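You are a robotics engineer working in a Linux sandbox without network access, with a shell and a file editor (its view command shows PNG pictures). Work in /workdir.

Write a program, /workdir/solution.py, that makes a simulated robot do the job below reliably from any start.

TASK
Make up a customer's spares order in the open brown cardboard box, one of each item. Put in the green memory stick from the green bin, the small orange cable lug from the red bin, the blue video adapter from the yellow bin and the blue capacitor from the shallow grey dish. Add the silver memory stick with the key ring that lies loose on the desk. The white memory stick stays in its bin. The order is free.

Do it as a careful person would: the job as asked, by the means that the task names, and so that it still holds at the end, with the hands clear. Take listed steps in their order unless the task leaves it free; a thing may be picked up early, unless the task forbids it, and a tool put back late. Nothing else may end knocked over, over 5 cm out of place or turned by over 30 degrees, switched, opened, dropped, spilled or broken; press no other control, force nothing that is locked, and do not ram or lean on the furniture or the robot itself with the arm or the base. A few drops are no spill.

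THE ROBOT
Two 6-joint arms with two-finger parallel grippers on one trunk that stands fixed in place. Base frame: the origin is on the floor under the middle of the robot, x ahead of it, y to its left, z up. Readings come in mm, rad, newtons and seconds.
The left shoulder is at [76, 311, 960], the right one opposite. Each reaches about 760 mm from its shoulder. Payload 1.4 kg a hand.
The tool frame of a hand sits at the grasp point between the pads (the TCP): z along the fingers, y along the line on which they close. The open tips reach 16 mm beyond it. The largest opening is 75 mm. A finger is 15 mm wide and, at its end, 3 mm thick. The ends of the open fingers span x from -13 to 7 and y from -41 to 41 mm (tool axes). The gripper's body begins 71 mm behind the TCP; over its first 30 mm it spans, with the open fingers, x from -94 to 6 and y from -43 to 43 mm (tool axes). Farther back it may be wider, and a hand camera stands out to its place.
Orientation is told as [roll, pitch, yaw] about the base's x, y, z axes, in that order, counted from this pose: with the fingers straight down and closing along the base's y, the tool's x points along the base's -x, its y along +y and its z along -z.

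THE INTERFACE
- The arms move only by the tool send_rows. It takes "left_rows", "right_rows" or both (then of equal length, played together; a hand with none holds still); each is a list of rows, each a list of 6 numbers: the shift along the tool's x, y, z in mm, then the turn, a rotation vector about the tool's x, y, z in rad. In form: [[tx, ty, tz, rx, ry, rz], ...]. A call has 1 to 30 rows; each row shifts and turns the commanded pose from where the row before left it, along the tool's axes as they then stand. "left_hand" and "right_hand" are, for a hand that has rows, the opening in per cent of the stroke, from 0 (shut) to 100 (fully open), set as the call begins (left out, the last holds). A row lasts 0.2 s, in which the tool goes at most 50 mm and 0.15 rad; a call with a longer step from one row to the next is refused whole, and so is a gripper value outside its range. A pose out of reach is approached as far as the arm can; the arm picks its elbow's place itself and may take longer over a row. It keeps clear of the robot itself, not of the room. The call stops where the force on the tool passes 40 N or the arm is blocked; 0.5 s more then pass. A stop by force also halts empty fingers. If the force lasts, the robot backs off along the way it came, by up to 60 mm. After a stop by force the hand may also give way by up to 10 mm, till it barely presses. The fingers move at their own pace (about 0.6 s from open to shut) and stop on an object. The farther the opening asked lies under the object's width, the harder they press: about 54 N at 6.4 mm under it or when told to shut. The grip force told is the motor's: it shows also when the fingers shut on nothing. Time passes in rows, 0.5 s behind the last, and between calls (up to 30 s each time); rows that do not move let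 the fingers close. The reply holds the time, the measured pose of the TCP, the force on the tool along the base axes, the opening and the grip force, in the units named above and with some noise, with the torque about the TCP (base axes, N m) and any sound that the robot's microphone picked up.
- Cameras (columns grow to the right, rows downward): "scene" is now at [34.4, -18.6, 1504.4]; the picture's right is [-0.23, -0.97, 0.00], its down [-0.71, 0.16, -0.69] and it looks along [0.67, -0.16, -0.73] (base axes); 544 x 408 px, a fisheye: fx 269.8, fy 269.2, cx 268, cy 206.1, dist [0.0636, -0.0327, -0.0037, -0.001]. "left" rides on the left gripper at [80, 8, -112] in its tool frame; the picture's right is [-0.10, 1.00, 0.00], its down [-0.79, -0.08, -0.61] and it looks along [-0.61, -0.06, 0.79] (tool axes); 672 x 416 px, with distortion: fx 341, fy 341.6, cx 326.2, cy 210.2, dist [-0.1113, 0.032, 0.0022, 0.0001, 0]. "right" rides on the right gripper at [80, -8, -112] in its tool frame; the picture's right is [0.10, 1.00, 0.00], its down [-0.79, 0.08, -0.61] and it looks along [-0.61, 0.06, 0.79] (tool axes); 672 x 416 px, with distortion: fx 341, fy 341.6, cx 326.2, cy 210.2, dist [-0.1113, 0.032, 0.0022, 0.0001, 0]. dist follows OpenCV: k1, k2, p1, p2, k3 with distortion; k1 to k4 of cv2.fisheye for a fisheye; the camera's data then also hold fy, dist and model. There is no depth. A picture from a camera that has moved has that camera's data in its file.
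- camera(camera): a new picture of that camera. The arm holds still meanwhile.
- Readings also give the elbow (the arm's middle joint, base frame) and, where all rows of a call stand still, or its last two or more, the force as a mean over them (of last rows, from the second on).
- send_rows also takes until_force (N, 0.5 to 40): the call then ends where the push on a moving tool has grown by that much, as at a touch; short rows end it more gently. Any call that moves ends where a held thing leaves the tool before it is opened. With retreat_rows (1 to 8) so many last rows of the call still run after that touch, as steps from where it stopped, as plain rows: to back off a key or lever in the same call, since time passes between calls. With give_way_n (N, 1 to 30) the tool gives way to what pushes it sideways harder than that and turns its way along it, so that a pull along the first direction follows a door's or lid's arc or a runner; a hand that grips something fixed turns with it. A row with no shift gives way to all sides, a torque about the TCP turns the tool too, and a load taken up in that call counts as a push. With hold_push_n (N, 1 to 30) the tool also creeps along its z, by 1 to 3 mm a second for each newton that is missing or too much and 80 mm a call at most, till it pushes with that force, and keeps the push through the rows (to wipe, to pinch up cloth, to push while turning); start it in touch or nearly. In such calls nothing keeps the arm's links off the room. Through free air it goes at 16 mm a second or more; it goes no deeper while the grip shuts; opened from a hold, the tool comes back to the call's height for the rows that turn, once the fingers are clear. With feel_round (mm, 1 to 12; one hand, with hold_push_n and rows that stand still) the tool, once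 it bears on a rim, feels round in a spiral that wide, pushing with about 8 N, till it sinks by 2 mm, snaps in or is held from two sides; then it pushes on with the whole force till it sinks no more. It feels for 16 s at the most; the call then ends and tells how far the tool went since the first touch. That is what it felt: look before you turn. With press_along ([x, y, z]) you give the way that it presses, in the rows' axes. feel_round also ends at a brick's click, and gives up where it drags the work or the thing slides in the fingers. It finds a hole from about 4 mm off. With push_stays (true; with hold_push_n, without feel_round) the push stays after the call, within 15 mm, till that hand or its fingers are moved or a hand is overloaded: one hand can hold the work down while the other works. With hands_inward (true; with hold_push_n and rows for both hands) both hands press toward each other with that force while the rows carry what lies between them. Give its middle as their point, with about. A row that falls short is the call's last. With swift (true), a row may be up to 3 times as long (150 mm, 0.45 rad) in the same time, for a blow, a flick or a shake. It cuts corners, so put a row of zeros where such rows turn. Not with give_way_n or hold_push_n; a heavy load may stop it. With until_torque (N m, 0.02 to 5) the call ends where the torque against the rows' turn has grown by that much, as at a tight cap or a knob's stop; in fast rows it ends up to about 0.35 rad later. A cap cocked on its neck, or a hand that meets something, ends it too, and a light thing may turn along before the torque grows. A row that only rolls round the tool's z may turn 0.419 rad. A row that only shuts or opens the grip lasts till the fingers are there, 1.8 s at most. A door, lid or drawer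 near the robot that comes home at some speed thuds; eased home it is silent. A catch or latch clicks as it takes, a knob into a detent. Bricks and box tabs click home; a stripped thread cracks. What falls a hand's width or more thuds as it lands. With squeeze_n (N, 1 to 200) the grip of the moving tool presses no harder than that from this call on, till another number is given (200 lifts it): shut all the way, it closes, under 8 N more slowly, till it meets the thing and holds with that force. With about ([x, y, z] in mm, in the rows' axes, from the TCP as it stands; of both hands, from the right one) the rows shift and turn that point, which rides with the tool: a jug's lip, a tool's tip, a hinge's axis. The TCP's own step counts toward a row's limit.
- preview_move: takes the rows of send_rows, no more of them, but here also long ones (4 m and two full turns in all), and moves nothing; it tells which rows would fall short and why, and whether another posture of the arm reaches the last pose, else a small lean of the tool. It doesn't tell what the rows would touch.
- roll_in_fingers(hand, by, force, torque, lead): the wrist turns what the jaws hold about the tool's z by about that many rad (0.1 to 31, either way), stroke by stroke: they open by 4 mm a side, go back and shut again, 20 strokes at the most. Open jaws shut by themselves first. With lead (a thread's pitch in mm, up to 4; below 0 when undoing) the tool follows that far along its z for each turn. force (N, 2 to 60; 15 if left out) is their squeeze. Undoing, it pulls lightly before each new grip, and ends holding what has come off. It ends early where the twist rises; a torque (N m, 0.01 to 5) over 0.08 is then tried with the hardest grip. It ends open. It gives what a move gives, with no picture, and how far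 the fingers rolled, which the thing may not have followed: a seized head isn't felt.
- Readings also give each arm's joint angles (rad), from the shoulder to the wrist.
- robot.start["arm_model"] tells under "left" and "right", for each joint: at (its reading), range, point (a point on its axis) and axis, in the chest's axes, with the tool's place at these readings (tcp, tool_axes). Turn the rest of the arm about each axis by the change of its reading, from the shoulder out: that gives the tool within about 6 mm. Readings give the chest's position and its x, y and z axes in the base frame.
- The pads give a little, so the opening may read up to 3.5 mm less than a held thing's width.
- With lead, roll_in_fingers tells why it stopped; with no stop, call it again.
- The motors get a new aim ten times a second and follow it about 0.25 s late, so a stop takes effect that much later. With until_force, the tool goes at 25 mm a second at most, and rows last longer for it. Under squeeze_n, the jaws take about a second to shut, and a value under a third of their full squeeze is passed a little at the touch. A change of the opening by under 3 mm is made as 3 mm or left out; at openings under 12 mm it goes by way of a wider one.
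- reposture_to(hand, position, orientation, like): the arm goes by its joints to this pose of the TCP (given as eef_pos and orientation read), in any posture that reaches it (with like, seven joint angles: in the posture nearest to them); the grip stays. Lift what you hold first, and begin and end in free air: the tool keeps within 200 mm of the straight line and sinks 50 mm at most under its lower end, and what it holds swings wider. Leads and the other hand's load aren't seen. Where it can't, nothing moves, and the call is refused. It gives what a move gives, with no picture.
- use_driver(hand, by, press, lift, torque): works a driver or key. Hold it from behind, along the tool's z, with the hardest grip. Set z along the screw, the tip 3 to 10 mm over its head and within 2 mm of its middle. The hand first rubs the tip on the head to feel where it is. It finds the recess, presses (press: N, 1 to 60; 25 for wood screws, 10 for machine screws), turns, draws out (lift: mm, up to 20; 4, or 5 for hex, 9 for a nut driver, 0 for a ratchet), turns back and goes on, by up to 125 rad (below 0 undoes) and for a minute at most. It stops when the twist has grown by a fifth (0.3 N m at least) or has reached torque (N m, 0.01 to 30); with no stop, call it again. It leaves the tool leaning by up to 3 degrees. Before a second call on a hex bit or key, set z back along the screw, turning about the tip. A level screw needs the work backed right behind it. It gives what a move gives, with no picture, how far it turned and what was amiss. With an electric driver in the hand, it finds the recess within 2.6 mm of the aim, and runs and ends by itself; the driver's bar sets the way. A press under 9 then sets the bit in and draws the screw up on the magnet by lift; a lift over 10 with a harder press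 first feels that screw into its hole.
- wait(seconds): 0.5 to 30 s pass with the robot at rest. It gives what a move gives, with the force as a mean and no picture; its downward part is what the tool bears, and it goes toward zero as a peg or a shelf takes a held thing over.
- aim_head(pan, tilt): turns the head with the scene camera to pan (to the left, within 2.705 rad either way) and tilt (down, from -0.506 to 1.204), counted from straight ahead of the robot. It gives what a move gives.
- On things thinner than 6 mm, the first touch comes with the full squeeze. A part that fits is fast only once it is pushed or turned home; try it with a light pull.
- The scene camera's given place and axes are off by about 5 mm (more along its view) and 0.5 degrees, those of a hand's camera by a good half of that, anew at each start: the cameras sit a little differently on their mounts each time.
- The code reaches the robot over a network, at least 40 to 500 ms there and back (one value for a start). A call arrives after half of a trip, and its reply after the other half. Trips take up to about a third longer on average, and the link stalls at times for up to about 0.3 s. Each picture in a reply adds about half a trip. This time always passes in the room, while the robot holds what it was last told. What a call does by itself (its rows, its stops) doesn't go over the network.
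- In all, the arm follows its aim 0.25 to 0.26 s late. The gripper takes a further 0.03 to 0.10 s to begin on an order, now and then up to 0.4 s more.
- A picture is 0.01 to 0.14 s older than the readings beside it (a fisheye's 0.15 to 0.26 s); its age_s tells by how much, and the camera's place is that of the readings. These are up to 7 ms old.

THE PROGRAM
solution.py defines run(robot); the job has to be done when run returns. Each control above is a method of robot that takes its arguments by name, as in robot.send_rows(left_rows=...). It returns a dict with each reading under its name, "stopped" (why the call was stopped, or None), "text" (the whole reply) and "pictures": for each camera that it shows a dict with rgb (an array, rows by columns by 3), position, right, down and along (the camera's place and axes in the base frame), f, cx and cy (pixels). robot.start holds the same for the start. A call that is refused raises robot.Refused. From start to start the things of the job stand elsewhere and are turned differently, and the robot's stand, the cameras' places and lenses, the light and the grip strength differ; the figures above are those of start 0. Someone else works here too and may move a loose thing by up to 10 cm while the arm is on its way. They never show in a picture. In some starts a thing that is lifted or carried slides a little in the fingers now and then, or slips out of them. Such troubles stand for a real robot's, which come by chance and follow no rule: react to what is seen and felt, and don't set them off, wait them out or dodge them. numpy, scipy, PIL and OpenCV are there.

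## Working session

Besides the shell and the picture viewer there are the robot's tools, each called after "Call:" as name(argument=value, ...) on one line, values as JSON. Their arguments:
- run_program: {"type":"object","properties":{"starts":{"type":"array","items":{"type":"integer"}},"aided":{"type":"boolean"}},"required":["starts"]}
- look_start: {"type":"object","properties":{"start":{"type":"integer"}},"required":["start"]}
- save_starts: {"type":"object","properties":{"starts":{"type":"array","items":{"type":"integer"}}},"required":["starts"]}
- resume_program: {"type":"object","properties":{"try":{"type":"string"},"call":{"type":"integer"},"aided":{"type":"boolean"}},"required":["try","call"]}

Start 0 reads:
time: 0.0
left_eef_pos: [258.6, 469.3, 1020.3]
left_orientation: [0.011, 0.002, 0.002]
left_force: [1.0, -0.1, -0.4]
left_ft_torque: [0.01, 0.02, 0.01]
left_finger_gap: 74.9
left_grasp_force: 0.1
left_joint angles: [-0.606, 0.096, 0.0, 1.564, 1.477, 1.581, -0.602]
left_elbow: [97.9, 325.9, 1223.1]
right_eef_pos: [258.9, -89.7, 1021.3]
right_orientation: [-0.002, -0.007, 0.002]
right_force: [0.3, 0.2, -0.8]
right_ft_torque: [-0.03, 0.0, -0.01]
right_finger_gap: 74.9
right_grasp_force: 0.0
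right_joint angles: [0.717, 0.199, 0.0, 1.44, 1.499, 1.576, 0.716]
right_elbow: [114.0, -253.0, 1218.8]
chest position: [-0.1, 0.1, 960.1]
chest axes: [[1.0, -0.0004, 0.0], [0.0004, 1.0, 0.0], [0.0, 0.0, 1.0]]
head pan, tilt: [-0.227, 0.812]
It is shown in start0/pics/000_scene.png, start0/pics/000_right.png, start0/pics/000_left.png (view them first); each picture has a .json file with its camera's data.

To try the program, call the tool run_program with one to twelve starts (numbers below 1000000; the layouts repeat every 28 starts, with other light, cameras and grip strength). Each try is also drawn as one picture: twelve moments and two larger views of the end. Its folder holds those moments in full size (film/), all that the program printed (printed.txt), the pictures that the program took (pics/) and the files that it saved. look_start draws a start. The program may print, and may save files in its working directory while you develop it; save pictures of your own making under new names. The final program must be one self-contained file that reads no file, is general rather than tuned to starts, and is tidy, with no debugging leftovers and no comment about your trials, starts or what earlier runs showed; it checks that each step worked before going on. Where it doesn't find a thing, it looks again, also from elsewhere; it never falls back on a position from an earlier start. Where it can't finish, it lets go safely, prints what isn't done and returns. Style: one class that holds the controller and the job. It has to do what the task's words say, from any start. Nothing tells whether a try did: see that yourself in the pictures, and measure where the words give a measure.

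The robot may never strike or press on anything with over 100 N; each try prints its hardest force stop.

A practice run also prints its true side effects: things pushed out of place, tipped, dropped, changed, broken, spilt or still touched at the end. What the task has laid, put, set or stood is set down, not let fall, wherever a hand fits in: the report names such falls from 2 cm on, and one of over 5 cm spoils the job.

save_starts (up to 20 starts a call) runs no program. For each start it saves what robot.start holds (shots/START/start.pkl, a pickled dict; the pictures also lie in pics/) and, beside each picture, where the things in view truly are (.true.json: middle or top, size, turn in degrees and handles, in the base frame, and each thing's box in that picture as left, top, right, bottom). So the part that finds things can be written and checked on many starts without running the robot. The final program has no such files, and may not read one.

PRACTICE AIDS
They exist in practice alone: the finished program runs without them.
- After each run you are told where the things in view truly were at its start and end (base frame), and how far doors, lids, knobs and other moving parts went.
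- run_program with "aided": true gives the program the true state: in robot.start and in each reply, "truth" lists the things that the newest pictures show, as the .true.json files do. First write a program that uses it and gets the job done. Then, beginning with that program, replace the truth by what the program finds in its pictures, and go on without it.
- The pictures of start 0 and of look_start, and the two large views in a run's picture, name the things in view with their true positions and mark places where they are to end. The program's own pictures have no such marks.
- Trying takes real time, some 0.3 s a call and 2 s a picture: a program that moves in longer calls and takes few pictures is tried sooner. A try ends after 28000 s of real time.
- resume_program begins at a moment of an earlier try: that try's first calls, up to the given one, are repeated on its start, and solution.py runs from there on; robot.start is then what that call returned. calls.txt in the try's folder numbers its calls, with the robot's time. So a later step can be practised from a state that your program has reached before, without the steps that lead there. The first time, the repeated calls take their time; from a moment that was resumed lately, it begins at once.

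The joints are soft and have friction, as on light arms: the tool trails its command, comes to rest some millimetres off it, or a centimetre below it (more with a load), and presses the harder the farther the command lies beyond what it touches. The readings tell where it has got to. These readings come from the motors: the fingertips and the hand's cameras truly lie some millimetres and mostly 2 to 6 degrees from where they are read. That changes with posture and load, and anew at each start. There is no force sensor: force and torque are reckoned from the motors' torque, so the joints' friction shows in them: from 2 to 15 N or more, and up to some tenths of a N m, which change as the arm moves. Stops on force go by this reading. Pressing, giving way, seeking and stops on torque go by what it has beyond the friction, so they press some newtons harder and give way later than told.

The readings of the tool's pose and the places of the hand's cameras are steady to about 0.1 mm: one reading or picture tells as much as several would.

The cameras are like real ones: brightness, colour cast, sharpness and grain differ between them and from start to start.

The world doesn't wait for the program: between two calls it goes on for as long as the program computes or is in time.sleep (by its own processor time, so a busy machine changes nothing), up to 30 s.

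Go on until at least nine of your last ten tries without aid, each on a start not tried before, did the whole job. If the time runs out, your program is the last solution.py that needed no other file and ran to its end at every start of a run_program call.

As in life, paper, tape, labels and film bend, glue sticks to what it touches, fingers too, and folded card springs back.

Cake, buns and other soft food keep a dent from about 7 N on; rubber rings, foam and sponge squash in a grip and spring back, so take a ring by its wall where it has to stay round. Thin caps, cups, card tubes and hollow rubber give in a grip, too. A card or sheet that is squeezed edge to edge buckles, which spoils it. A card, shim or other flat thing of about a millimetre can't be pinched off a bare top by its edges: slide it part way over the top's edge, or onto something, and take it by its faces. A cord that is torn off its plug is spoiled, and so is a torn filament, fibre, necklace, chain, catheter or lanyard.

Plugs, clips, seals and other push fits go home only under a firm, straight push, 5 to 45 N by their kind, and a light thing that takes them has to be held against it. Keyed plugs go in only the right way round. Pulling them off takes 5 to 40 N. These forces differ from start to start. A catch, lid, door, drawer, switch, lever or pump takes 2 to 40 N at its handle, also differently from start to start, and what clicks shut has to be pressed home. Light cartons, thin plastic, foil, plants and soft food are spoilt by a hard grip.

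```bash
cd /workdir; ls -laR . | head -50; cat start0/pics/*.json; nproc; free -g; python3 -c "import cv2, scipy, numpy; print(cv2.__version__, scipy.__version__, numpy.__version__)"; pip list 2>/dev/null
```

```text
.:
total 16
drwxr-xr-x  4 agent agent 4096 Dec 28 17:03 .
drwxr-xr-x 22 root  root  4096 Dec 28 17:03 ..
drwxr-xr-x  2 agent agent 4096 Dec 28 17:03 pics
drwxr-xr-x  3 agent agent 4096 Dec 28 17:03 start0

./pics:
total 8
drwxr-xr-x 2 agent agent 4096 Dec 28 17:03 .
drwxr-xr-x 4 agent agent 4096 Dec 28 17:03 ..

./start0:
total 12
drwxr-xr-x 3 agent agent 4096 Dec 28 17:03 .
drwxr-xr-x 4 agent agent 4096 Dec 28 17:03 ..
drwxr-xr-x 2 agent agent 4096 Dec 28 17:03 pics

./start0/pics:
total 1152
drwxr-xr-x 2 agent agent   4096 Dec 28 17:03 .
drwxr-xr-x 3 agent agent   4096 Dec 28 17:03 ..
-rw-r--r-- 1 agent agent    274 Jan  1  1970 000_left.json
-rw-r--r-- 1 agent agent 341965 Jan  1  1970 000_left.png
-rw-r--r-- 1 agent agent    274 Jan  1  1970 000_right.json
-rw-r--r-- 1 agent agent 441742 Jan  1  1970 000_right.png
-rw-r--r-- 1 agent agent    272 Jan  1  1970 000_scene.json
-rw-r--r-- 1 agent agent 369658 Jan  1  1970 000_scene.png
{"position": [180.0, 474.6, 1133.3], "right": [0.0948, 0.9954, 0.0119], "down": [0.7886, -0.0824, 0.6095], "along": [0.6076, -0.0484, -0.7927], "f": 341.0, "cx": 326.2, "cy": 210.2, "fy": 341.6, "dist": [-0.1113, 0.032, 0.0022, 0.0001, 0], "model": "radial", "age_s": 0.107}{"position": [178.5, -96.3, 1132.6], "right": [-0.0994, 0.9951, -0.0009], "down": [0.7828, 0.0788, 0.6173], "along": [0.6142, 0.0606, -0.7868], "f": 341.0, "cx": 326.2, "cy": 210.2, "fy": 341.6, "dist": [-0.1113, 0.032, 0.0022, 0.0001, 0], "model": "radial", "age_s": 0.093}{"position": [34.4, -18.6, 1504.4], "right": [-0.226, -0.9741, 0.0], "down": [-0.7064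, 0.1639, -0.6886], "along": [0.6708, -0.1557, -0.7251], "f": 269.8, "cx": 268.0, "cy": 206.1, "fy": 269.2, "dist": [0.0636, -0.0327, -0.0037, -0.001], "model": "fisheye", "age_s": 0.171}2
               total        used        free      shared  buff/cache   available
Mem:               3           0           3           0           0           3
Swap:              0           0           0
4.12.0 1.16.1 2.3.5
```

View /workdir/start0/pics/000_scene.png

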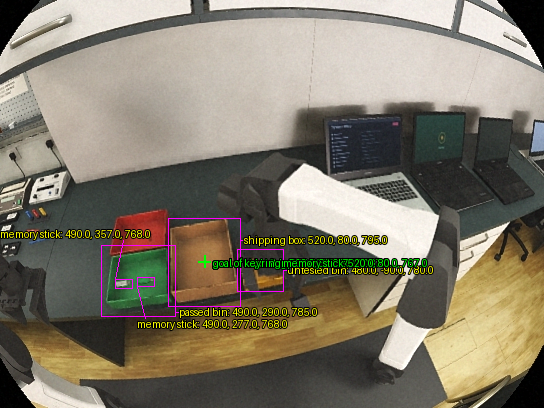

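View /workdir/start0/pics/000_right.png

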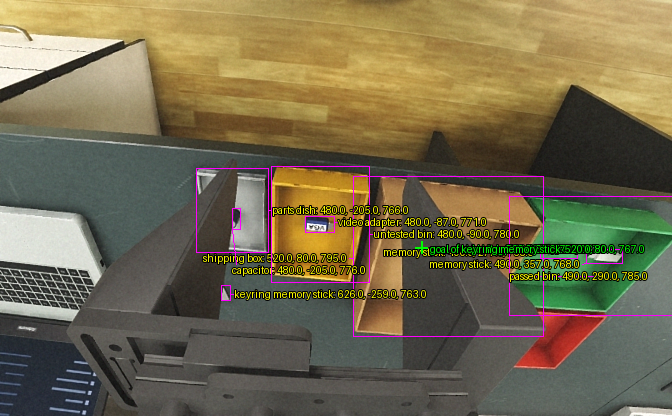

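View /workdir/start0/pics/000_left.png

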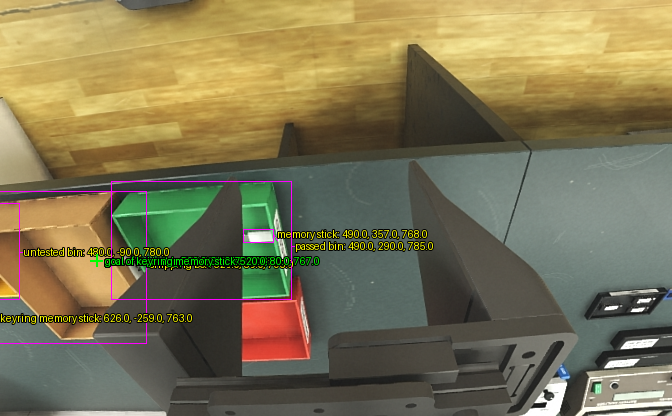

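Call:
save_starts(starts=[0,1,2,3,4,5,6,7,8,9,10,11,12,13])

```text
shots/0: start.pkl, pics/000_scene.true.json, pics/000_right.true.json, pics/000_left.true.json
shots/1: start.pkl, pics/000_scene.true.json, pics/000_right.true.json, pics/000_left.true.json
shots/2: start.pkl, pics/000_scene.true.json, pics/000_right.true.json, pics/000_left.true.json
shots/3: start.pkl, pics/000_scene.true.json, pics/000_right.true.json, pics/000_left.true.json
shots/4: start.pkl, pics/000_scene.true.json, pics/000_right.true.json, pics/000_left.true.json
shots/5: start.pkl, pics/000_scene.true.json, pics/000_right.true.json, pics/000_left.true.json
shots/6: start.pkl, pics/000_scene.true.json, pics/000_right.true.json, pics/000_left.true.json
shots/7: start.pkl, pics/000_scene.true.json, pics/000_right.true.json, pics/000_left.true.json
shots/8: start.pkl, pics/000_scene.true.json, pics/000_right.true.json, pics/000_left.true.json
shots/9: start.pkl, pics/000_scene.true.json, pics/000_right.true.json, pics/000_left.true.json
shots/10: start.pkl, pics/000_scene.true.json, pics/000_right.true.json, pics/000_left.true.json
shots/11: start.pkl, pics/000_scene.true.json, pics/000_right.true.json, pics/000_left.true.json
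shots/12: start.pkl, pics/000_scene.true.json, pics/000_right.true.json, pics/000_left.true.json
shots/13: start.pkl, pics/000_scene.true.json, pics/000_right.true.json, pics/000_left.true.json
```

Call:
look_start(start=1)

```text
time: 0.0
left_eef_pos: [290.4, 162.8, 1021.6]
left_orientation: [-0.009, 0.002, -0.002]
left_force: [0.0, 0.2, 0.0]
left_ft_torque: [0.02, 0.01, 0.01]
left_finger_gap: 74.9
left_grasp_force: 0.1
left_joint angles: [0.459, 0.143, 0.0, 1.506, 1.491, 1.562, 0.459]
left_elbow: [112.0, 273.9, 1220.8]
right_eef_pos: [250.3, -107.5, 1021.6]
right_orientation: [0.009, 0.0, 0.004]
right_force: [-0.5, 0.1, -0.9]
right_ft_torque: [0.01, -0.03, 0.0]
right_finger_gap: 74.9
right_grasp_force: 0.1
right_joint angles: [0.684, 0.126, 0.0, 1.525, 1.485, 1.564, 0.682]
right_elbow: [100.9, -267.0, 1221.9]
chest position: [0.1, -0.0, 959.9]
chest axes: [[1.0, 0.0, 0.0], [0.0, 1.0, 0.0], [0.0, 0.0, 1.0]]
head pan, tilt: [0.398, 1.201]
pictures: runs/002_start1/pics/000_scene.png, runs/002_start1/pics/000_right.png, runs/002_start1/pics/000_left.png
```

```bash
cd /workdir; ls shots/0 shots/0/pics; for c in scene right left; do cat shots/0/pics/000_$c.true.json; echo; done; python3 -c "
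import pickle
d=pickle.load(open('shots/0/start.pkl','rb'))
for k,v in d.items():
    if k=='pictures':
        for c,p in v.items(): print(c,{a:(b if a!='rgb' else b.shape) for a,b in p.items()})
    else: print(k,':',v)
"
```

```text
shots/0:
pics
start.pkl

shots/0/pics:
000_left.json
000_left.png
000_left.true.json
000_right.json
000_right.png
000_right.true.json
000_scene.json
000_scene.png
000_scene.true.json
{"time_s": 0.0, "things": [{"name": "memory stick", "centre": [490.0, 277.0, 768.0], "size": [19.0, 9.0, 54.0], "yaw": 180.0, "tilt": 90, "foot_top_z": [764.0, 773.0], "box": [137, 277, 154, 286]}, {"name": "shipping box", "centre": [520.0, 80.0, 795.0], "size": [240.0, 190.0, 70.0], "yaw": 180.0, "tilt": 0, "foot_top_z": [760.0, 830.0], "box": [168, 218, 240, 306]}, {"name": "video adapter", "centre": [480.0, -87.0, 771.0], "size": [18.0, 38.0, 14.0], "yaw": 180.0, "tilt": 0, "foot_top_z": [764.0, 778.0]}, {"name": "capacitor", "centre": [480.0, -205.0, 776.0], "size": [16.0, 16.0, 24.0], "yaw": 180.0, "tilt": 0, "foot_top_z": [764.0, 788.0]}, {"name": "keyring memory stick", "centre": [626.0, -259.0, 763.0], "size": [39.0, 107.0, 7.0], "yaw": -77.0, "tilt": 0, "foot_top_z": [760.0, 767.0]}, {"name": "untested bin", "centre": [480.0, -90.0, 780.0], "size": [160.0, 116.0, 40.0], "yaw": 180.0, "tilt": 0, "foot_top_z": [760.0, 800.0], "box": [237, 249, 283, 291]}, {"name": "parts dish", "centre": [480.0, -205.0, 766.0], "size": [130.0, 90.0, 12.0], "yaw": 180.0, "tilt": 0, "foot_top_z": [760.0, 772.0]}, {"name": "memory stick", "centre": [490.0, 357.0, 768.0], "size": [19.0, 9.0, 54.0], "yaw": 180.0, "tilt": 90, "foot_top_z": [764.0, 773.0], "box": [115, 279, 132, 288]}, {"name": "passed bin", "centre": [490.0, 290.0, 785.0], "size": [170.0, 200.0, 50.0], "yaw":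 180.0, "tilt": 0, "foot_top_z": [760.0, 810.0], "box": [101, 245, 175, 316]}]}
{"time_s": 0.0, "things": [{"name": "memory stick", "centre": [490.0, 277.0, 768.0], "size": [19.0, 9.0, 54.0], "yaw": 180.0, "tilt": 90, "foot_top_z": [764.0, 773.0], "box": [540, 245, 577, 258]}, {"name": "shipping box", "centre": [520.0, 80.0, 795.0], "size": [240.0, 190.0, 70.0], "yaw": 180.0, "tilt": 0, "foot_top_z": [760.0, 830.0], "box": [353, 176, 543, 336]}, {"name": "video adapter", "centre": [480.0, -87.0, 771.0], "size": [18.0, 38.0, 14.0], "yaw": 180.0, "tilt": 0, "foot_top_z": [764.0, 778.0], "box": [305, 216, 334, 232]}, {"name": "capacitor", "centre": [480.0, -205.0, 776.0], "size": [16.0, 16.0, 24.0], "yaw": 180.0, "tilt": 0, "foot_top_z": [764.0, 788.0], "box": [232, 208, 240, 229]}, {"name": "keyring memory stick", "centre": [626.0, -259.0, 763.0], "size": [39.0, 107.0, 7.0], "yaw": -77.0, "tilt": 0, "foot_top_z": [760.0, 767.0], "box": [221, 285, 230, 300]}, {"name": "untested bin", "centre": [480.0, -90.0, 780.0], "size": [160.0, 116.0, 40.0], "yaw": 180.0, "tilt": 0, "foot_top_z": [760.0, 800.0], "box": [271, 166, 369, 282]}, {"name": "parts dish", "centre": [480.0, -205.0, 766.0], "size": [130.0, 90.0, 12.0], "yaw": 180.0, "tilt": 0, "foot_top_z": [760.0, 772.0], "box": [196, 168, 268, 252]}, {"name": "memory stick", "centre": [490.0, 357.0, 768.0], "size": [19.0, 9.0, 54.0], "yaw": 180.0, "tilt": 90, "foot_top_z": [764.0, 773.0], "box": [586, 249, 622, 263]}, {"name": "passed bin", "centre": [490.0, 290.0, 785.0], "size": [170.0, 200.0, 50.0], "yaw": 180.0, "tilt": 0, "foot_top_z": [760.0, 810.0], "box": [509, 196, 678, 315]}]}
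{"time_s": 0.0, "things": [{"name": "memory stick", "centre": [490.0, 277.0, 768.0], "size": [19.0, 9.0, 54.0], "yaw": 180.0, "tilt": 90, "foot_top_z": [764.0, 773.0]}, {"name": "shipping box", "centre": [520.0, 80.0, 795.0], "size": [240.0, 190.0, 70.0], "yaw": 180.0, "tilt": 0, "foot_top_z": [760.0, 830.0], "box": [-25, 191, 146, 343]}, {"name": "video adapter", "centre": [480.0, -87.0, 771.0], "size": [18.0, 38.0, 14.0], "yaw": 180.0, "tilt": 0, "foot_top_z": [764.0, 778.0]}, {"name": "capacitor", "centre": [480.0, -205.0, 776.0], "size": [16.0, 16.0, 24.0], "yaw": 180.0, "tilt": 0, "foot_top_z": [764.0, 788.0]}, {"name": "keyring memory stick", "centre": [626.0, -259.0, 763.0], "size": [39.0, 107.0, 7.0], "yaw": -77.0, "tilt": 0, "foot_top_z": [760.0, 767.0], "box": [-25, 308, -4, 325]}, {"name": "untested bin", "centre": [480.0, -90.0, 780.0], "size": [160.0, 116.0, 40.0], "yaw": 180.0, "tilt": 0, "foot_top_z": [760.0, 800.0], "box": [-25, 203, 19, 299]}, {"name": "parts dish", "centre": [480.0, -205.0, 766.0], "size": [130.0, 90.0, 12.0], "yaw": 180.0, "tilt": 0, "foot_top_z": [760.0, 772.0]}, {"name": "memory stick", "centre": [490.0, 357.0, 768.0], "size": [19.0, 9.0, 54.0], "yaw": 180.0, "tilt": 90, "foot_top_z": [764.0, 773.0], "box": [243, 229, 273, 242]}, {"name": "passed bin", "centre": [490.0, 290.0, 785.0], "size": [170.0, 200.0, 50.0], "yaw": 180.0, "tilt": 0, "foot_top_z": [760.0, 810.0], "box": [111, 181, 291, 299]}]}
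stopped : None
text : time: 0.0
left_eef_pos: [258.6, 469.3, 1020.3]
left_orientation: [0.011, 0.002, 0.002]
left_force: [1.0, -0.1, -0.4]
left_ft_torque: [0.01, 0.02, 0.01]
left_finger_gap: 74.9
left_grasp_force: 0.1
left_joint angles: [-0.606, 0.096, 0.0, 1.564, 1.477, 1.581, -0.602]
left_elbow: [97.9, 325.9, 1223.1]
right_eef_pos: [258.9, -89.7, 1021.3]
right_orientation: [-0.002, -0.007, 0.002]
right_force: [0.3, 0.2, -0.8]
right_ft_torque: [-0.03, 0.0, -0.01]
right_finger_gap: 74.9
right_grasp_force: 0.0
right_joint angles: [0.717, 0.199, 0.0, 1.44, 1.499, 1.576, 0.716]
right_elbow: [114.0, -253.0, 1218.8]
chest position: [-0.1, 0.1, 960.1]
chest axes: [[1.0, -0.0004, 0.0], [0.0004, 1.0, 0.0], [0.0, 0.0, 1.0]]
head pan, tilt: [-0.227, 0.812]
time : 0.0
left_eef_pos : [258.6, 469.3, 1020.3]
left_orientation : [0.011, 0.002, 0.002]
left_force : [1.0, -0.1, -0.4]
left_ft_torque : [0.01, 0.02, 0.01]
left_finger_gap : 74.9
left_grasp_force : 0.1
left_joint angles : [-0.606, 0.096, 0.0, 1.564, 1.477, 1.581, -0.602]
left_elbow : [97.9, 325.9, 1223.1]
right_eef_pos : [258.9, -89.7, 1021.3]
right_orientation : [-0.002, -0.007, 0.002]
right_force : [0.3, 0.2, -0.8]
right_ft_torque : [-0.03, 0.0, -0.01]
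right_finger_gap : 74.9
right_grasp_force : 0.0
right_joint angles : [0.717, 0.199, 0.0, 1.44, 1.499, 1.576, 0.716]
right_elbow : [114.0, -253.0, 1218.8]
chest position : [-0.1, 0.1, 960.1]
chest axes : [[1.0, -0.0004, 0.0], [0.0004, 1.0, 0.0], [0.0, 0.0, 1.0]]
head pan, tilt : [-0.227, 0.812]
scene {'position': array([  34.4,  -18.6, 1504.4]), 'right': array([-0.226 , -0.9741,  0.    ]), 'down': array([-0.7064,  0.1639, -0.6886]), 'along': array([ 0.6708, -0.1557, -0.7251]), 'f': 269.8, 'cx': 268.0, 'cy': 206.1, 'fy': 269.2, 'dist': array([ 0.0636, -0.0327, -0.0037, -0.001 ]), 'model': 'fisheye', 'age_s': 0.171, 'rgb': (408, 544, 3)}
right {'position': array([ 178.5,  -96.3, 1132.6]), 'right': array([-9.940e-02,  9.951e-01, -9.000e-04]), 'down': array([0.7828, 0.0788, 0.6173]), 'along': array([ 0.6142,  0.0606, -0.7868]), 'f': 341.0, 'cx': 326.2, 'cy': 210.2, 'fy': 341.6, 'dist': array([-1.113e-01,  3.200e-02,  2.200e-03,  1.000e-04,  0.000e+00]), 'model': 'radial', 'age_s': 0.093, 'rgb': (416, 672, 3)}
left {'position': array([ 180. ,  474.6, 1133.3]), 'right': array([0.0948, 0.9954, 0.0119]), 'down': array([ 0.7886, -0.0824,  0.6095]), 'along': array([ 0.6076, -0.0484, -0.7927]), 'f': 341.0, 'cx': 326.2, 'cy': 210.2, 'fy': 341.6, 'dist': array([-1.113e-01,  3.200e-02,  2.200e-03,  1.000e-04,  0.000e+00]), 'model': 'radial', 'age_s': 0.107, 'rgb': (416, 672, 3)}
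arm_model : {'left': {'at': [-0.60476, 0.09669, 0.0, 1.56434, 1.47637, 1.58109, -0.60196], 'range': [[-2.58309, 3.01942], [-1.53589, 2.05949], [0.0, 0.0], [0.03491, 3.05433], [-1.53589, 1.53589], [0.03491, 3.10669], [-2.05949, 2.05949]], 'point': [[60.0, 300.0, -40.9], [76.5, 311.4, 0.0], [76.5, 311.4, 0.0], [97.4, 325.8, 262.8], [302.6, 467.7, 300.4], [335.3, 490.3, 226.6], [302.7, 468.2, 191.1]], 'axis': [[0.0, 0.0, -1.0], [-0.5686, 0.8226, 0.0], [0.0, 0.0, 0.0], [-0.5686, 0.8226, 0.0], [-0.5686, 0.8226, 0.0], [0.8226, 0.5686, 0.0041], [0.0024, -0.0108, 0.9999]], 'slides': [False, False, False, False, False, False, False], 'tcp': [258.4, 469.5, 60.3], 'tool_axes': [[-1.0, -0.0029, 0.0024], [-0.0029, 0.9999, 0.0108], [-0.0024, 0.0108, -0.9999]]}, 'right': {'at': [0.71733, 0.19862, 0.0, 1.44059, 1.49889, 1.57638, 0.71506], 'range': [[-2.58309, 3.01942], [-1.53589, 2.05949], [0.0, 0.0], [0.03491, 3.05433], [-1.53589, 1.53589], [0.03491, 3.10669], [-2.05949, 2.05949]], 'point': [[60.0, -300.0, -40.9], [75.1, -286.8, 0.0], [75.1, -286.8, 0.0], [114.3, -252.6, 258.8], [301.6, -89.2, 301.9], [331.6, -63.1, 228.1], [302.0, -89.1, 192.6]], 'axis': [[0.0, 0.0, 1.0], [-0.6574, 0.7536, 0.0], [0.0, 0.0, 0.0], [-0.6574, 0.7536, 0.0], [-0.6574, 0.7536, 0.0], [-0.7536, -0.6574, -0.0036], [0.0064, -0.0018, -1.0]], 'slides': [False, False, False, False, False, False, False], 'tcp': [258.9, -89.5, 61.4], 'tool_axes': [[-1.0, -0.0023, -0.0064], [-0.0022, 1.0, -0.0018], [0.0064, -0.0018, -1.0]]}}
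```

Call:
save_starts(starts=[14,15,16,17,18,19,20,21,22,23,24,25,26,27])

```text
shots/14: start.pkl, pics/000_scene.true.json, pics/000_right.true.json, pics/000_left.true.json
shots/15: start.pkl, pics/000_scene.true.json, pics/000_right.true.json, pics/000_left.true.json
shots/16: start.pkl, pics/000_scene.true.json, pics/000_right.true.json, pics/000_left.true.json
shots/17: start.pkl, pics/000_scene.true.json, pics/000_right.true.json, pics/000_left.true.json
shots/18: start.pkl, pics/000_scene.true.json, pics/000_right.true.json, pics/000_left.true.json
shots/19: start.pkl, pics/000_scene.true.json, pics/000_right.true.json, pics/000_left.true.json
shots/20: start.pkl, pics/000_scene.true.json, pics/000_right.true.json, pics/000_left.true.json
shots/21: start.pkl, pics/000_scene.true.json, pics/000_right.true.json, pics/000_left.true.json
shots/22: start.pkl, pics/000_scene.true.json, pics/000_right.true.json, pics/000_left.true.json
shots/23: start.pkl, pics/000_scene.true.json, pics/000_right.true.json, pics/000_left.true.json
shots/24: start.pkl, pics/000_scene.true.json, pics/000_right.true.json, pics/000_left.true.json
shots/25: start.pkl, pics/000_scene.true.json, pics/000_right.true.json, pics/000_left.true.json
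shots/26: start.pkl, pics/000_scene.true.json, pics/000_right.true.json, pics/000_left.true.json
shots/27: start.pkl, pics/000_scene.true.json, pics/000_right.true.json, pics/000_left.true.json
```

```bash
cd /workdir; mkdir -p dev view; cat > dev/tab.py <<'E'
import json,pickle
for s in range(28):
    T={}
    for c in ('scene','right','left'):
        t=json.load(open(f'shots/{s}/pics/000_{c}.true.json'))
        for th in t['things']:
            T[(th['name'],tuple(th['centre']))]=th
    d=pickle.load(open(f'shots/{s}/start.pkl','rb'))
    print('---',s,d['left_eef_pos'],d['right_eef_pos'],d['head pan, tilt'],d['pictures']['scene']['position'],d['chest position'])
    for k in sorted(T):
        th=T[k]; print('   ',th['name'],th['centre'],th['size'],th['yaw'],th['tilt'],th['foot_top_z'])
E
python3 dev/tab.py | head -150
python3 -c "
import pickle,numpy as np,cv2
ims=[pickle.load(open(f'shots/{s}/start.pkl','rb'))['pictures']['scene']['rgb'] for s in range(28)]
for k in range(0,28,12):
    L=ims[k:k+12]
    while len(L)<12: L.append(np.zeros_like(ims[0]))
    cv2.imwrite(f'view/scene{k}.png',np.vstack([np.hstack(L[i:i+3]) for i in range(0,12,3)])[:,:,::-1])
"
```

```text
--- 0 [258.6, 469.3, 1020.3] [258.9, -89.7, 1021.3] [-0.227, 0.812] [  34.4  -18.6 1504.4] [-0.1, 0.1, 960.1]
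    capacitor [480.0, -205.0, 776.0] [16.0, 16.0, 24.0] 180.0 0 [764.0, 788.0]
    keyring memory stick [626.0, -259.0, 763.0] [39.0, 107.0, 7.0] -77.0 0 [760.0, 767.0]
    memory stick [490.0, 277.0, 768.0] [19.0, 9.0, 54.0] 180.0 90 [764.0, 773.0]
    memory stick [490.0, 357.0, 768.0] [19.0, 9.0, 54.0] 180.0 90 [764.0, 773.0]
    parts dish [480.0, -205.0, 766.0] [130.0, 90.0, 12.0] 180.0 0 [760.0, 772.0]
    passed bin [490.0, 290.0, 785.0] [170.0, 200.0, 50.0] 180.0 0 [760.0, 810.0]
    shipping box [520.0, 80.0, 795.0] [240.0, 190.0, 70.0] 180.0 0 [760.0, 830.0]
    untested bin [480.0, -90.0, 780.0] [160.0, 116.0, 40.0] 180.0 0 [760.0, 800.0]
    video adapter [480.0, -87.0, 771.0] [18.0, 38.0, 14.0] 180.0 0 [764.0, 778.0]
--- 1 [290.4, 162.8, 1021.6] [250.3, -107.5, 1021.6] [0.398, 1.201] [   6.8   22.2 1476.8] [0.1, -0.0, 959.9]
    cable lug [620.0, 270.0, 769.0] [9.0, 11.0, 36.0] -178.0 90 [764.0, 773.0]
    capacitor [430.0, -205.0, 776.0] [16.0, 16.0, 24.0] -180.0 0 [764.0, 788.0]
    failed bin [620.0, 300.0, 785.0] [170.0, 200.0, 50.0] 180.0 0 [760.0, 810.0]
    keyring memory stick [708.0, -144.0, 763.0] [39.0, 107.0, 7.0] 24.0 0 [760.0, 767.0]
    memory stick [440.0, 277.0, 768.0] [19.0, 9.0, 54.0] -180.0 90 [764.0, 773.0]
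    memory stick [440.0, 357.0, 768.0] [19.0, 9.0, 54.0] 180.0 90 [764.0, 773.0]
    parts dish [430.0, -205.0, 766.0] [130.0, 90.0, 12.0] -180.0 0 [760.0, 772.0]
    passed bin [440.0, 290.0, 785.0] [170.0, 200.0, 50.0] -180.0 0 [760.0, 810.0]
    shipping box [470.0, 80.0, 795.0] [240.0, 190.0, 70.0] -180.0 0 [760.0, 830.0]
    untested bin [430.0, -90.0, 780.0] [160.0, 116.0, 40.0] -180.0 0 [760.0, 800.0]
    video adapter [430.0, -87.0, 771.0] [18.0, 38.0, 14.0] -180.0 0 [764.0, 778.0]
--- 2 [230.1, 496.2, 1019.6] [264.5, -60.6, 1021.7] [-0.012, 0.653] [ 4.350e+01 -1.000e+00  1.518e+03] [-0.0, -0.0, 960.0]
    cable lug [570.0, 320.0, 769.0] [9.0, 11.0, 36.0] -178.0 90 [764.0, 773.0]
    capacitor [380.0, -155.0, 776.0] [16.0, 16.0, 24.0] 180.0 0 [764.0, 788.0]
    failed bin [570.0, 350.0, 785.0] [170.0, 200.0, 50.0] 180.0 0 [760.0, 810.0]
    keyring memory stick [661.0, -57.0, 763.0] [39.0, 107.0, 7.0] -137.0 0 [760.0, 767.0]
    memory stick [390.0, 327.0, 768.0] [19.0, 9.0, 54.0] 180.0 90 [764.0, 773.0]
    memory stick [390.0, 407.0, 768.0] [19.0, 9.0, 54.0] 180.0 90 [764.0, 773.0]
    parts dish [380.0, -155.0, 766.0] [130.0, 90.0, 12.0] 180.0 0 [760.0, 772.0]
    passed bin [390.0, 340.0, 785.0] [170.0, 200.0, 50.0] 180.0 0 [760.0, 810.0]
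    shipping box [420.0, 130.0, 795.0] [240.0, 190.0, 70.0] 180.0 0 [760.0, 830.0]
    untested bin [380.0, -40.0, 780.0] [160.0, 116.0, 40.0] 180.0 0 [760.0, 800.0]
    video adapter [380.0, -37.0, 771.0] [18.0, 38.0, 14.0] 180.0 0 [764.0, 778.0]
--- 3 [235.2, 487.5, 1021.0] [256.5, -91.8, 1021.1] [0.232, 1.117] [  15.8   14.7 1481.9] [0.0, 0.1, 960.0]
    cable lug [620.0, 320.0, 769.0] [9.0, 11.0, 36.0] -178.0 90 [764.0, 773.0]
    capacitor [430.0, -155.0, 776.0] [16.0, 16.0, 24.0] 180.0 0 [764.0, 788.0]
    keyring memory stick [584.0, -191.0, 763.0] [39.0, 107.0, 7.0] -58.0 0 [760.0, 767.0]
    memory stick [440.0, 327.0, 768.0] [19.0, 9.0, 54.0] 180.0 90 [764.0, 773.0]
    memory stick [440.0, 407.0, 768.0] [19.0, 9.0, 54.0] 180.0 90 [764.0, 773.0]
    parts dish [430.0, -155.0, 766.0] [130.0, 90.0, 12.0] 180.0 0 [760.0, 772.0]
    passed bin [440.0, 340.0, 785.0] [170.0, 200.0, 50.0] 180.0 0 [760.0, 810.0]
    shipping box [470.0, 130.0, 795.0] [240.0, 190.0, 70.0] 180.0 0 [760.0, 830.0]
    untested bin [430.0, -40.0, 780.0] [160.0, 116.0, 40.0] 180.0 0 [760.0, 800.0]
    video adapter [430.0, -37.0, 771.0] [18.0, 38.0, 14.0] 180.0 0 [764.0, 778.0]
--- 4 [267.4, 455.1, 1020.6] [253.4, -106.2, 1022.4] [-0.508, 1.201] [   4.   -27.8 1476.9] [0.0, 0.1, 960.1]
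    keyring memory stick [627.0, -184.0, 763.0] [39.0, 107.0, 7.0] -105.0 0 [760.0, 767.0]
    memory stick [440.0, 227.0, 768.0] [19.0, 9.0, 54.0] 180.0 90 [764.0, 773.0]
    memory stick [440.0, 307.0, 768.0] [19.0, 9.0, 54.0] 180.0 90 [764.0, 773.0]
    parts dish [430.0, -255.0, 766.0] [130.0, 90.0, 12.0] 180.0 0 [760.0, 772.0]
    passed bin [440.0, 240.0, 785.0] [170.0, 200.0, 50.0] 180.0 0 [760.0, 810.0]
    shipping box [470.0, 30.0, 795.0] [240.0, 190.0, 70.0] 180.0 0 [760.0, 830.0]
    untested bin [430.0, -140.0, 780.0] [160.0, 116.0, 40.0] 180.0 0 [760.0, 800.0]
    video adapter [430.0, -137.0, 771.0] [18.0, 38.0, 14.0] 180.0 0 [764.0, 778.0]
--- 5 [229.4, 495.7, 1019.9] [398.0, -299.8, 884.4] [-0.056, 1.136] [  16.    -3.5 1480.7] [-0.1, -0.2, 960.0]
    aluminium laptop [600.0, -580.0, 770.0] [385.0, 278.0, 20.0] -90.0 0 [760.0, 780.0]
    capacitor [430.0, -155.0, 776.0] [16.0, 16.0, 24.0] -180.0 0 [764.0, 788.0]
    keyring memory stick [695.0, -4.0, 763.0] [39.0, 107.0, 7.0] 108.0 0 [760.0, 767.0]
    memory stick [440.0, 327.0, 768.0] [19.0, 9.0, 54.0] -180.0 90 [764.0, 773.0]
    memory stick [440.0, 407.0, 768.0] [19.0, 9.0, 54.0] 180.0 90 [764.0, 773.0]
    parts dish [430.0, -155.0, 766.0] [130.0, 90.0, 12.0] -180.0 0 [760.0, 772.0]
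    passed bin [440.0, 340.0, 785.0] [170.0, 200.0, 50.0] -180.0 0 [760.0, 810.0]
    shipping box [470.0, 130.0, 795.0] [240.0, 190.0, 70.0] -180.0 0 [760.0, 830.0]
    untested bin [430.0, -40.0, 780.0] [160.0, 116.0, 40.0] -180.0 0 [760.0, 800.0]
    video adapter [430.0, -37.0, 771.0] [18.0, 38.0, 14.0] -180.0 0 [764.0, 778.0]
--- 6 [244.4, 477.5, 1019.7] [265.9, -56.9, 1021.7] [0.03, 1.201] [  11.2    1.6 1476.8] [-0.2, -0.3, 959.9]
    cable lug [570.0, 270.0, 769.0] [9.0, 11.0, 36.0] -178.0 90 [764.0, 773.0]
    capacitor [380.0, -205.0, 776.0] [16.0, 16.0, 24.0] 180.0 0 [764.0, 788.0]
    failed bin [570.0, 300.0, 785.0] [170.0, 200.0, 50.0] 180.0 0 [760.0, 810.0]
    keyring memory stick [646.0, -48.0, 763.0] [39.0, 107.0, 7.0] 176.0 0 [760.0, 767.0]
    memory stick [390.0, 277.0, 768.0] [19.0, 9.0, 54.0] 180.0 90 [764.0, 773.0]
    memory stick [390.0, 357.0, 768.0] [19.0, 9.0, 54.0] 180.0 90 [764.0, 773.0]
    parts dish [380.0, -205.0, 766.0] [130.0, 90.0, 12.0] 180.0 0 [760.0, 772.0]
    passed bin [390.0, 290.0, 785.0] [170.0, 200.0, 50.0] 180.0 0 [760.0, 810.0]
    shipping box [420.0, 80.0, 795.0] [240.0, 190.0, 70.0] 180.0 0 [760.0, 830.0]
    untested bin [380.0, -90.0, 780.0] [160.0, 116.0, 40.0] 180.0 0 [760.0, 800.0]
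    video adapter [380.0, -87.0, 771.0] [18.0, 38.0, 14.0] 180.0 0 [764.0, 778.0]
--- 7 [297.3, 148.9, 1021.3] [248.4, -113.6, 1020.9] [-0.049, 0.686] [  42.1   -4.3 1515.1] [-0.1, -0.1, 960.0]
    cable lug [570.0, 270.0, 769.0] [9.0, 11.0, 36.0] -178.0 90 [764.0, 773.0]
    capacitor [380.0, -205.0, 776.0] [16.0, 16.0, 24.0] 180.0 0 [764.0, 788.0]
    failed bin [570.0, 300.0, 785.0] [170.0, 200.0, 50.0] 180.0 0 [760.0, 810.0]
    keyring memory stick [599.0, -136.0, 763.0] [39.0, 107.0, 7.0] -96.0 0 [760.0, 767.0]
    memory stick [390.0, 277.0, 768.0] [19.0, 9.0, 54.0] 180.0 90 [764.0, 773.0]
    memory stick [390.0, 357.0, 768.0] [19.0, 9.0, 54.0] 180.0 90 [764.0, 773.0]
    parts dish [380.0, -205.0, 766.0] [130.0, 90.0, 12.0] 180.0 0 [760.0, 772.0]
    passed bin [390.0, 290.0, 785.0] [170.0, 200.0, 50.0] 180.0 0 [760.0, 810.0]
    shipping box [420.0, 80.0, 795.0] [240.0, 190.0, 70.0] 180.0 0 [760.0, 830.0]
    untested bin [380.0, -90.0, 780.0] [160.0, 116.0, 40.0] 180.0 0 [760.0, 800.0]
    video adapter [380.0, -87.0, 771.0] [18.0, 38.0, 14.0] 180.0 0 [764.0, 778.0]
--- 8 [275.4, 187.8, 1020.4] [265.6, -60.2, 1021.2] [0.45, 0.67] [  34.    38.7 1516.5] [-0.2, -0.0, 959.8]
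    cable lug [570.0, 270.0, 769.0] [9.0, 11.0, 36.0] -178.0 90 [764.0, 773.0]
    capacitor [380.0, -205.0, 776.0] [16.0, 16.0, 24.0] 180.0 0 [764.0, 788.0]
    failed bin [570.0, 300.0, 785.0] [170.0, 200.0, 50.0] 180.0 0 [760.0, 810.0]
    keyring memory stick [606.0, -30.0, 763.0] [39.0, 107.0, 7.0] 177.0 0 [760.0, 767.0]
    memory stick [390.0, 277.0, 768.0] [19.0, 9.0, 54.0] 180.0 90 [764.0, 773.0]
    memory stick [390.0, 357.0, 768.0] [19.0, 9.0, 54.0] 180.0 90 [764.0, 773.0]
    parts dish [380.0, -205.0, 766.0] [130.0, 90.0, 12.0] 180.0 0 [760.0, 772.0]
    passed bin [390.0, 290.0, 785.0] [170.0, 200.0, 50.0] 180.0 0 [760.0, 810.0]
    shipping box [420.0, 80.0, 795.0] [240.0, 190.0, 70.0] 180.0 0 [760.0, 830.0]
    untested bin [380.0, -90.0, 780.0] [160.0, 116.0, 40.0] 180.0 0 [760.0, 800.0]
    video adapter [380.0, -87.0, 771.0] [18.0, 38.0, 14.0] 180.0 0 [764.0, 778.0]
--- 9 [294.4, 153.9, 1021.6] [258.7, -89.1, 1021.1] [-0.072, 0.824] [  35.7   -5.8 1503.3] [0.0, 0.1, 959.9]
    cable lug [620.0, 220.0, 769.0] [9.0, 11.0, 36.0] -178.0 90 [764.0, 773.0]
    capacitor [430.0, -255.0, 776.0] [16.0, 16.0, 24.0] 180.0 0 [764.0, 788.0]
    failed bin [620.0, 250.0, 785.0] [170.0, 200.0, 50.0] 180.0 0 [760.0, 810.0]
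    keyring memory stick [650.0, -139.0, 763.0] [39.0, 107.0, 7.0] -83.0 0 [760.0, 767.0]
    memory stick [440.0, 227.0, 768.0] [19.0, 9.0, 54.0] 180.0 90 [764.0, 773.0]
    memory stick [440.0, 307.0, 768.0] [19.0, 9.0, 54.0] 180.0 90 [764.0, 773.0]
    parts dish [430.0, -255.0, 766.0] [130.0, 90.0, 12.0] 180.0 0 [760.0, 772.0]
    passed bin [440.0, 240.0, 785.0] [170.0, 200.0, 50.0] 180.0 0 [760.0, 810.0]
    shipping box [470.0, 30.0, 795.0] [240.0, 190.0, 70.0] 180.0 0 [760.0, 830.0]
    untested bin [430.0, -140.0, 780.0] [160.0, 116.0, 40.0] 180.0 0 [760.0, 800.0]
    video adapter [430.0, -137.0, 771.0] [18.0, 38.0, 14.0] 180.0 0 [764.0, 778.0]
--- 10 [320.9, 232.3, 1021.3] [266.2, -55.9, 1020.2] [0.225, 0.74] [  37.8   19.1 1510.4] [-0.2, -0.0, 959.9]
    cable lug [620.0, 320.0, 769.0] [9.0, 11.0, 36.0] -178.0 90 [764.0, 773.0]
    capacitor [430.0, -155.0, 776.0] [16.0, 16.0, 24.0] 180.0 0 [764.0, 788.0]
    failed bin [620.0, 350.0, 785.0] [170.0, 200.0, 50.0] 180.0 0 [760.0, 810.0]
    keyring memory stick [735.0, -36.0, 763.0] [39.0, 107.0, 7.0] 71.0 0 [760.0, 767.0]
    memory stick [440.0, 327.0, 768.0] [19.0, 9.0, 54.0] 180.0 90 [764.0, 773.0]
    memory stick [440.0, 407.0, 768.0] [19.0, 9.0, 54.0] 180.0 90 [764.0, 773.0]
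    parts dish [430.0, -155.0, 766.0] [130.0, 90.0, 12.0] 180.0 0 [760.0, 772.0]
    passed bin [440.0, 340.0, 785.0] [170.0, 200.0, 50.0] 180.0 0 [760.0, 810.0]
    shipping box [470.0, 130.0, 795.0] [240.0, 190.0, 70.0] 180.0 0 [760.0, 830.0]
    untested bin [430.0, -40.0, 780.0] [160.0, 116.0, 40.0] 180.0 0 [760.0, 800.0]
    video adapter [430.0, -37.0, 771.0] [18.0, 38.0, 14.0] 180.0 0 [764.0, 778.0]
--- 11 [298.1, 153.7, 1021.1] [256.0, -96.0, 1021.5] [0.29, 0.658] [  39.7   25.4 1517.6] [0.1, -0.1, 959.8]
    cable lug [570.0, 270.0, 769.0] [9.0, 11.0, 36.0] -178.0 90 [764.0, 773.0]
    capacitor [380.0, -205.0, 776.0] [16.0, 16.0, 24.0] -180.0 0 [764.0, 788.0]
    failed bin [570.0, 300.0, 785.0] [170.0, 200.0, 50.0] 180.0 0 [760.0, 810.0]
    keyring memory stick [639.0, -122.0, 763.0] [39.0, 107.0, 7.0] 59.0 0 [760.0, 767.0]
    memory stick [390.0, 277.0, 768.0] [19.0, 9.0, 54.0] -180.0 90 [764.0, 773.0]
    memory stick [390.0, 357.0, 768.0] [19.0, 9.0, 54.0] 180.0 90 [764.0, 773.0]
    parts dish [380.0, -205.0, 766.0] [130.0, 90.0, 12.0] -180.0 0 [760.0, 772.0]
    passed bin [390.0, 290.0, 785.0] [170.0, 200.0, 50.0] -180.0 0 [760.0, 810.0]
    shipping box [420.0, 80.0, 795.0] [240.0, 190.0, 70.0] -180.0 0 [760.0, 830.0]
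    untested bin [380.0, -90.0, 780.0] [160.0, 116.0, 40.0] -180.0 0 [760.0, 800.0]
    video adapter [380.0, -87.0, 771.0] [18.0, 38.0, 14.0] -180.0 0 [764.0, 778.0]
--- 12 [268.2, 453.4, 1018.7] [293.4, -157.9, 1022.0] [0.511, 1.077] [  11.8   32.5 1484.4] [0.1, -0.2, 960.0]
    cable lug [620.0, 220.0, 769.0] [9.0, 11.0, 36.0] -178.0 90 [764.0, 773.0]
    capacitor [430.0, -255.0, 776.0] [16.0, 16.0, 24.0] 180.0 0 [764.0, 788.0]
    keyring memory stick [724.0, -232.0, 763.0] [39.0, 107.0, 7.0] 14.0 0 [760.0, 767.0]
    memory stick [440.0, 227.0, 768.0] [19.0, 9.0, 54.0] 180.0 90 [764.0, 773.0]
    memory stick [440.0, 307.0, 768.0] [19.0, 9.0, 54.0] 180.0 90 [764.0, 773.0]
    parts dish [430.0, -255.0, 766.0] [130.0, 90.0, 12.0] 180.0 0 [760.0, 772.0]
    passed bin [440.0, 240.0, 785.0] [170.0, 200.0, 50.0] 180.0 0 [760.0, 810.0]
    shipping box [470.0, 30.0, 795.0] [240.0, 190.0, 70.0] 180.0 0 [760.0, 830.0]
    untested bin [430.0, -140.0, 780.0] [160.0, 116.0, 40.0] 180.0 0 [760.0, 800.0]
    video adapter [430.0, -137.0, 771.0] [18.0, 38.0, 14.0] 180.0 0 [764.0, 778.0]
--- 13 [237.2, 488.8, 1020.4] [267.0, -59.1, 1021.1] [0.049, 0.628] [  44.3    4.4 1520.2] [0.1, -0.1, 960.0]
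    cable lug [620.0, 320.0, 769.0] [9.0, 11.0, 36.0] -178.0 90 [764.0, 773.0]Traceback (most recent call last):
  File "/workdir/dev/tab.py", line 11, in <module>
    th=T[k]; print('   ',th['name'],th['centre'],th['size'],th['yaw'],th['tilt'],th['foot_top_z'])
                                                 ~~^^^^^^^^
KeyError: 'size'
Exception ignored on flushing sys.stdout:
BrokenPipeError: [Errno 32] Broken pipe
```

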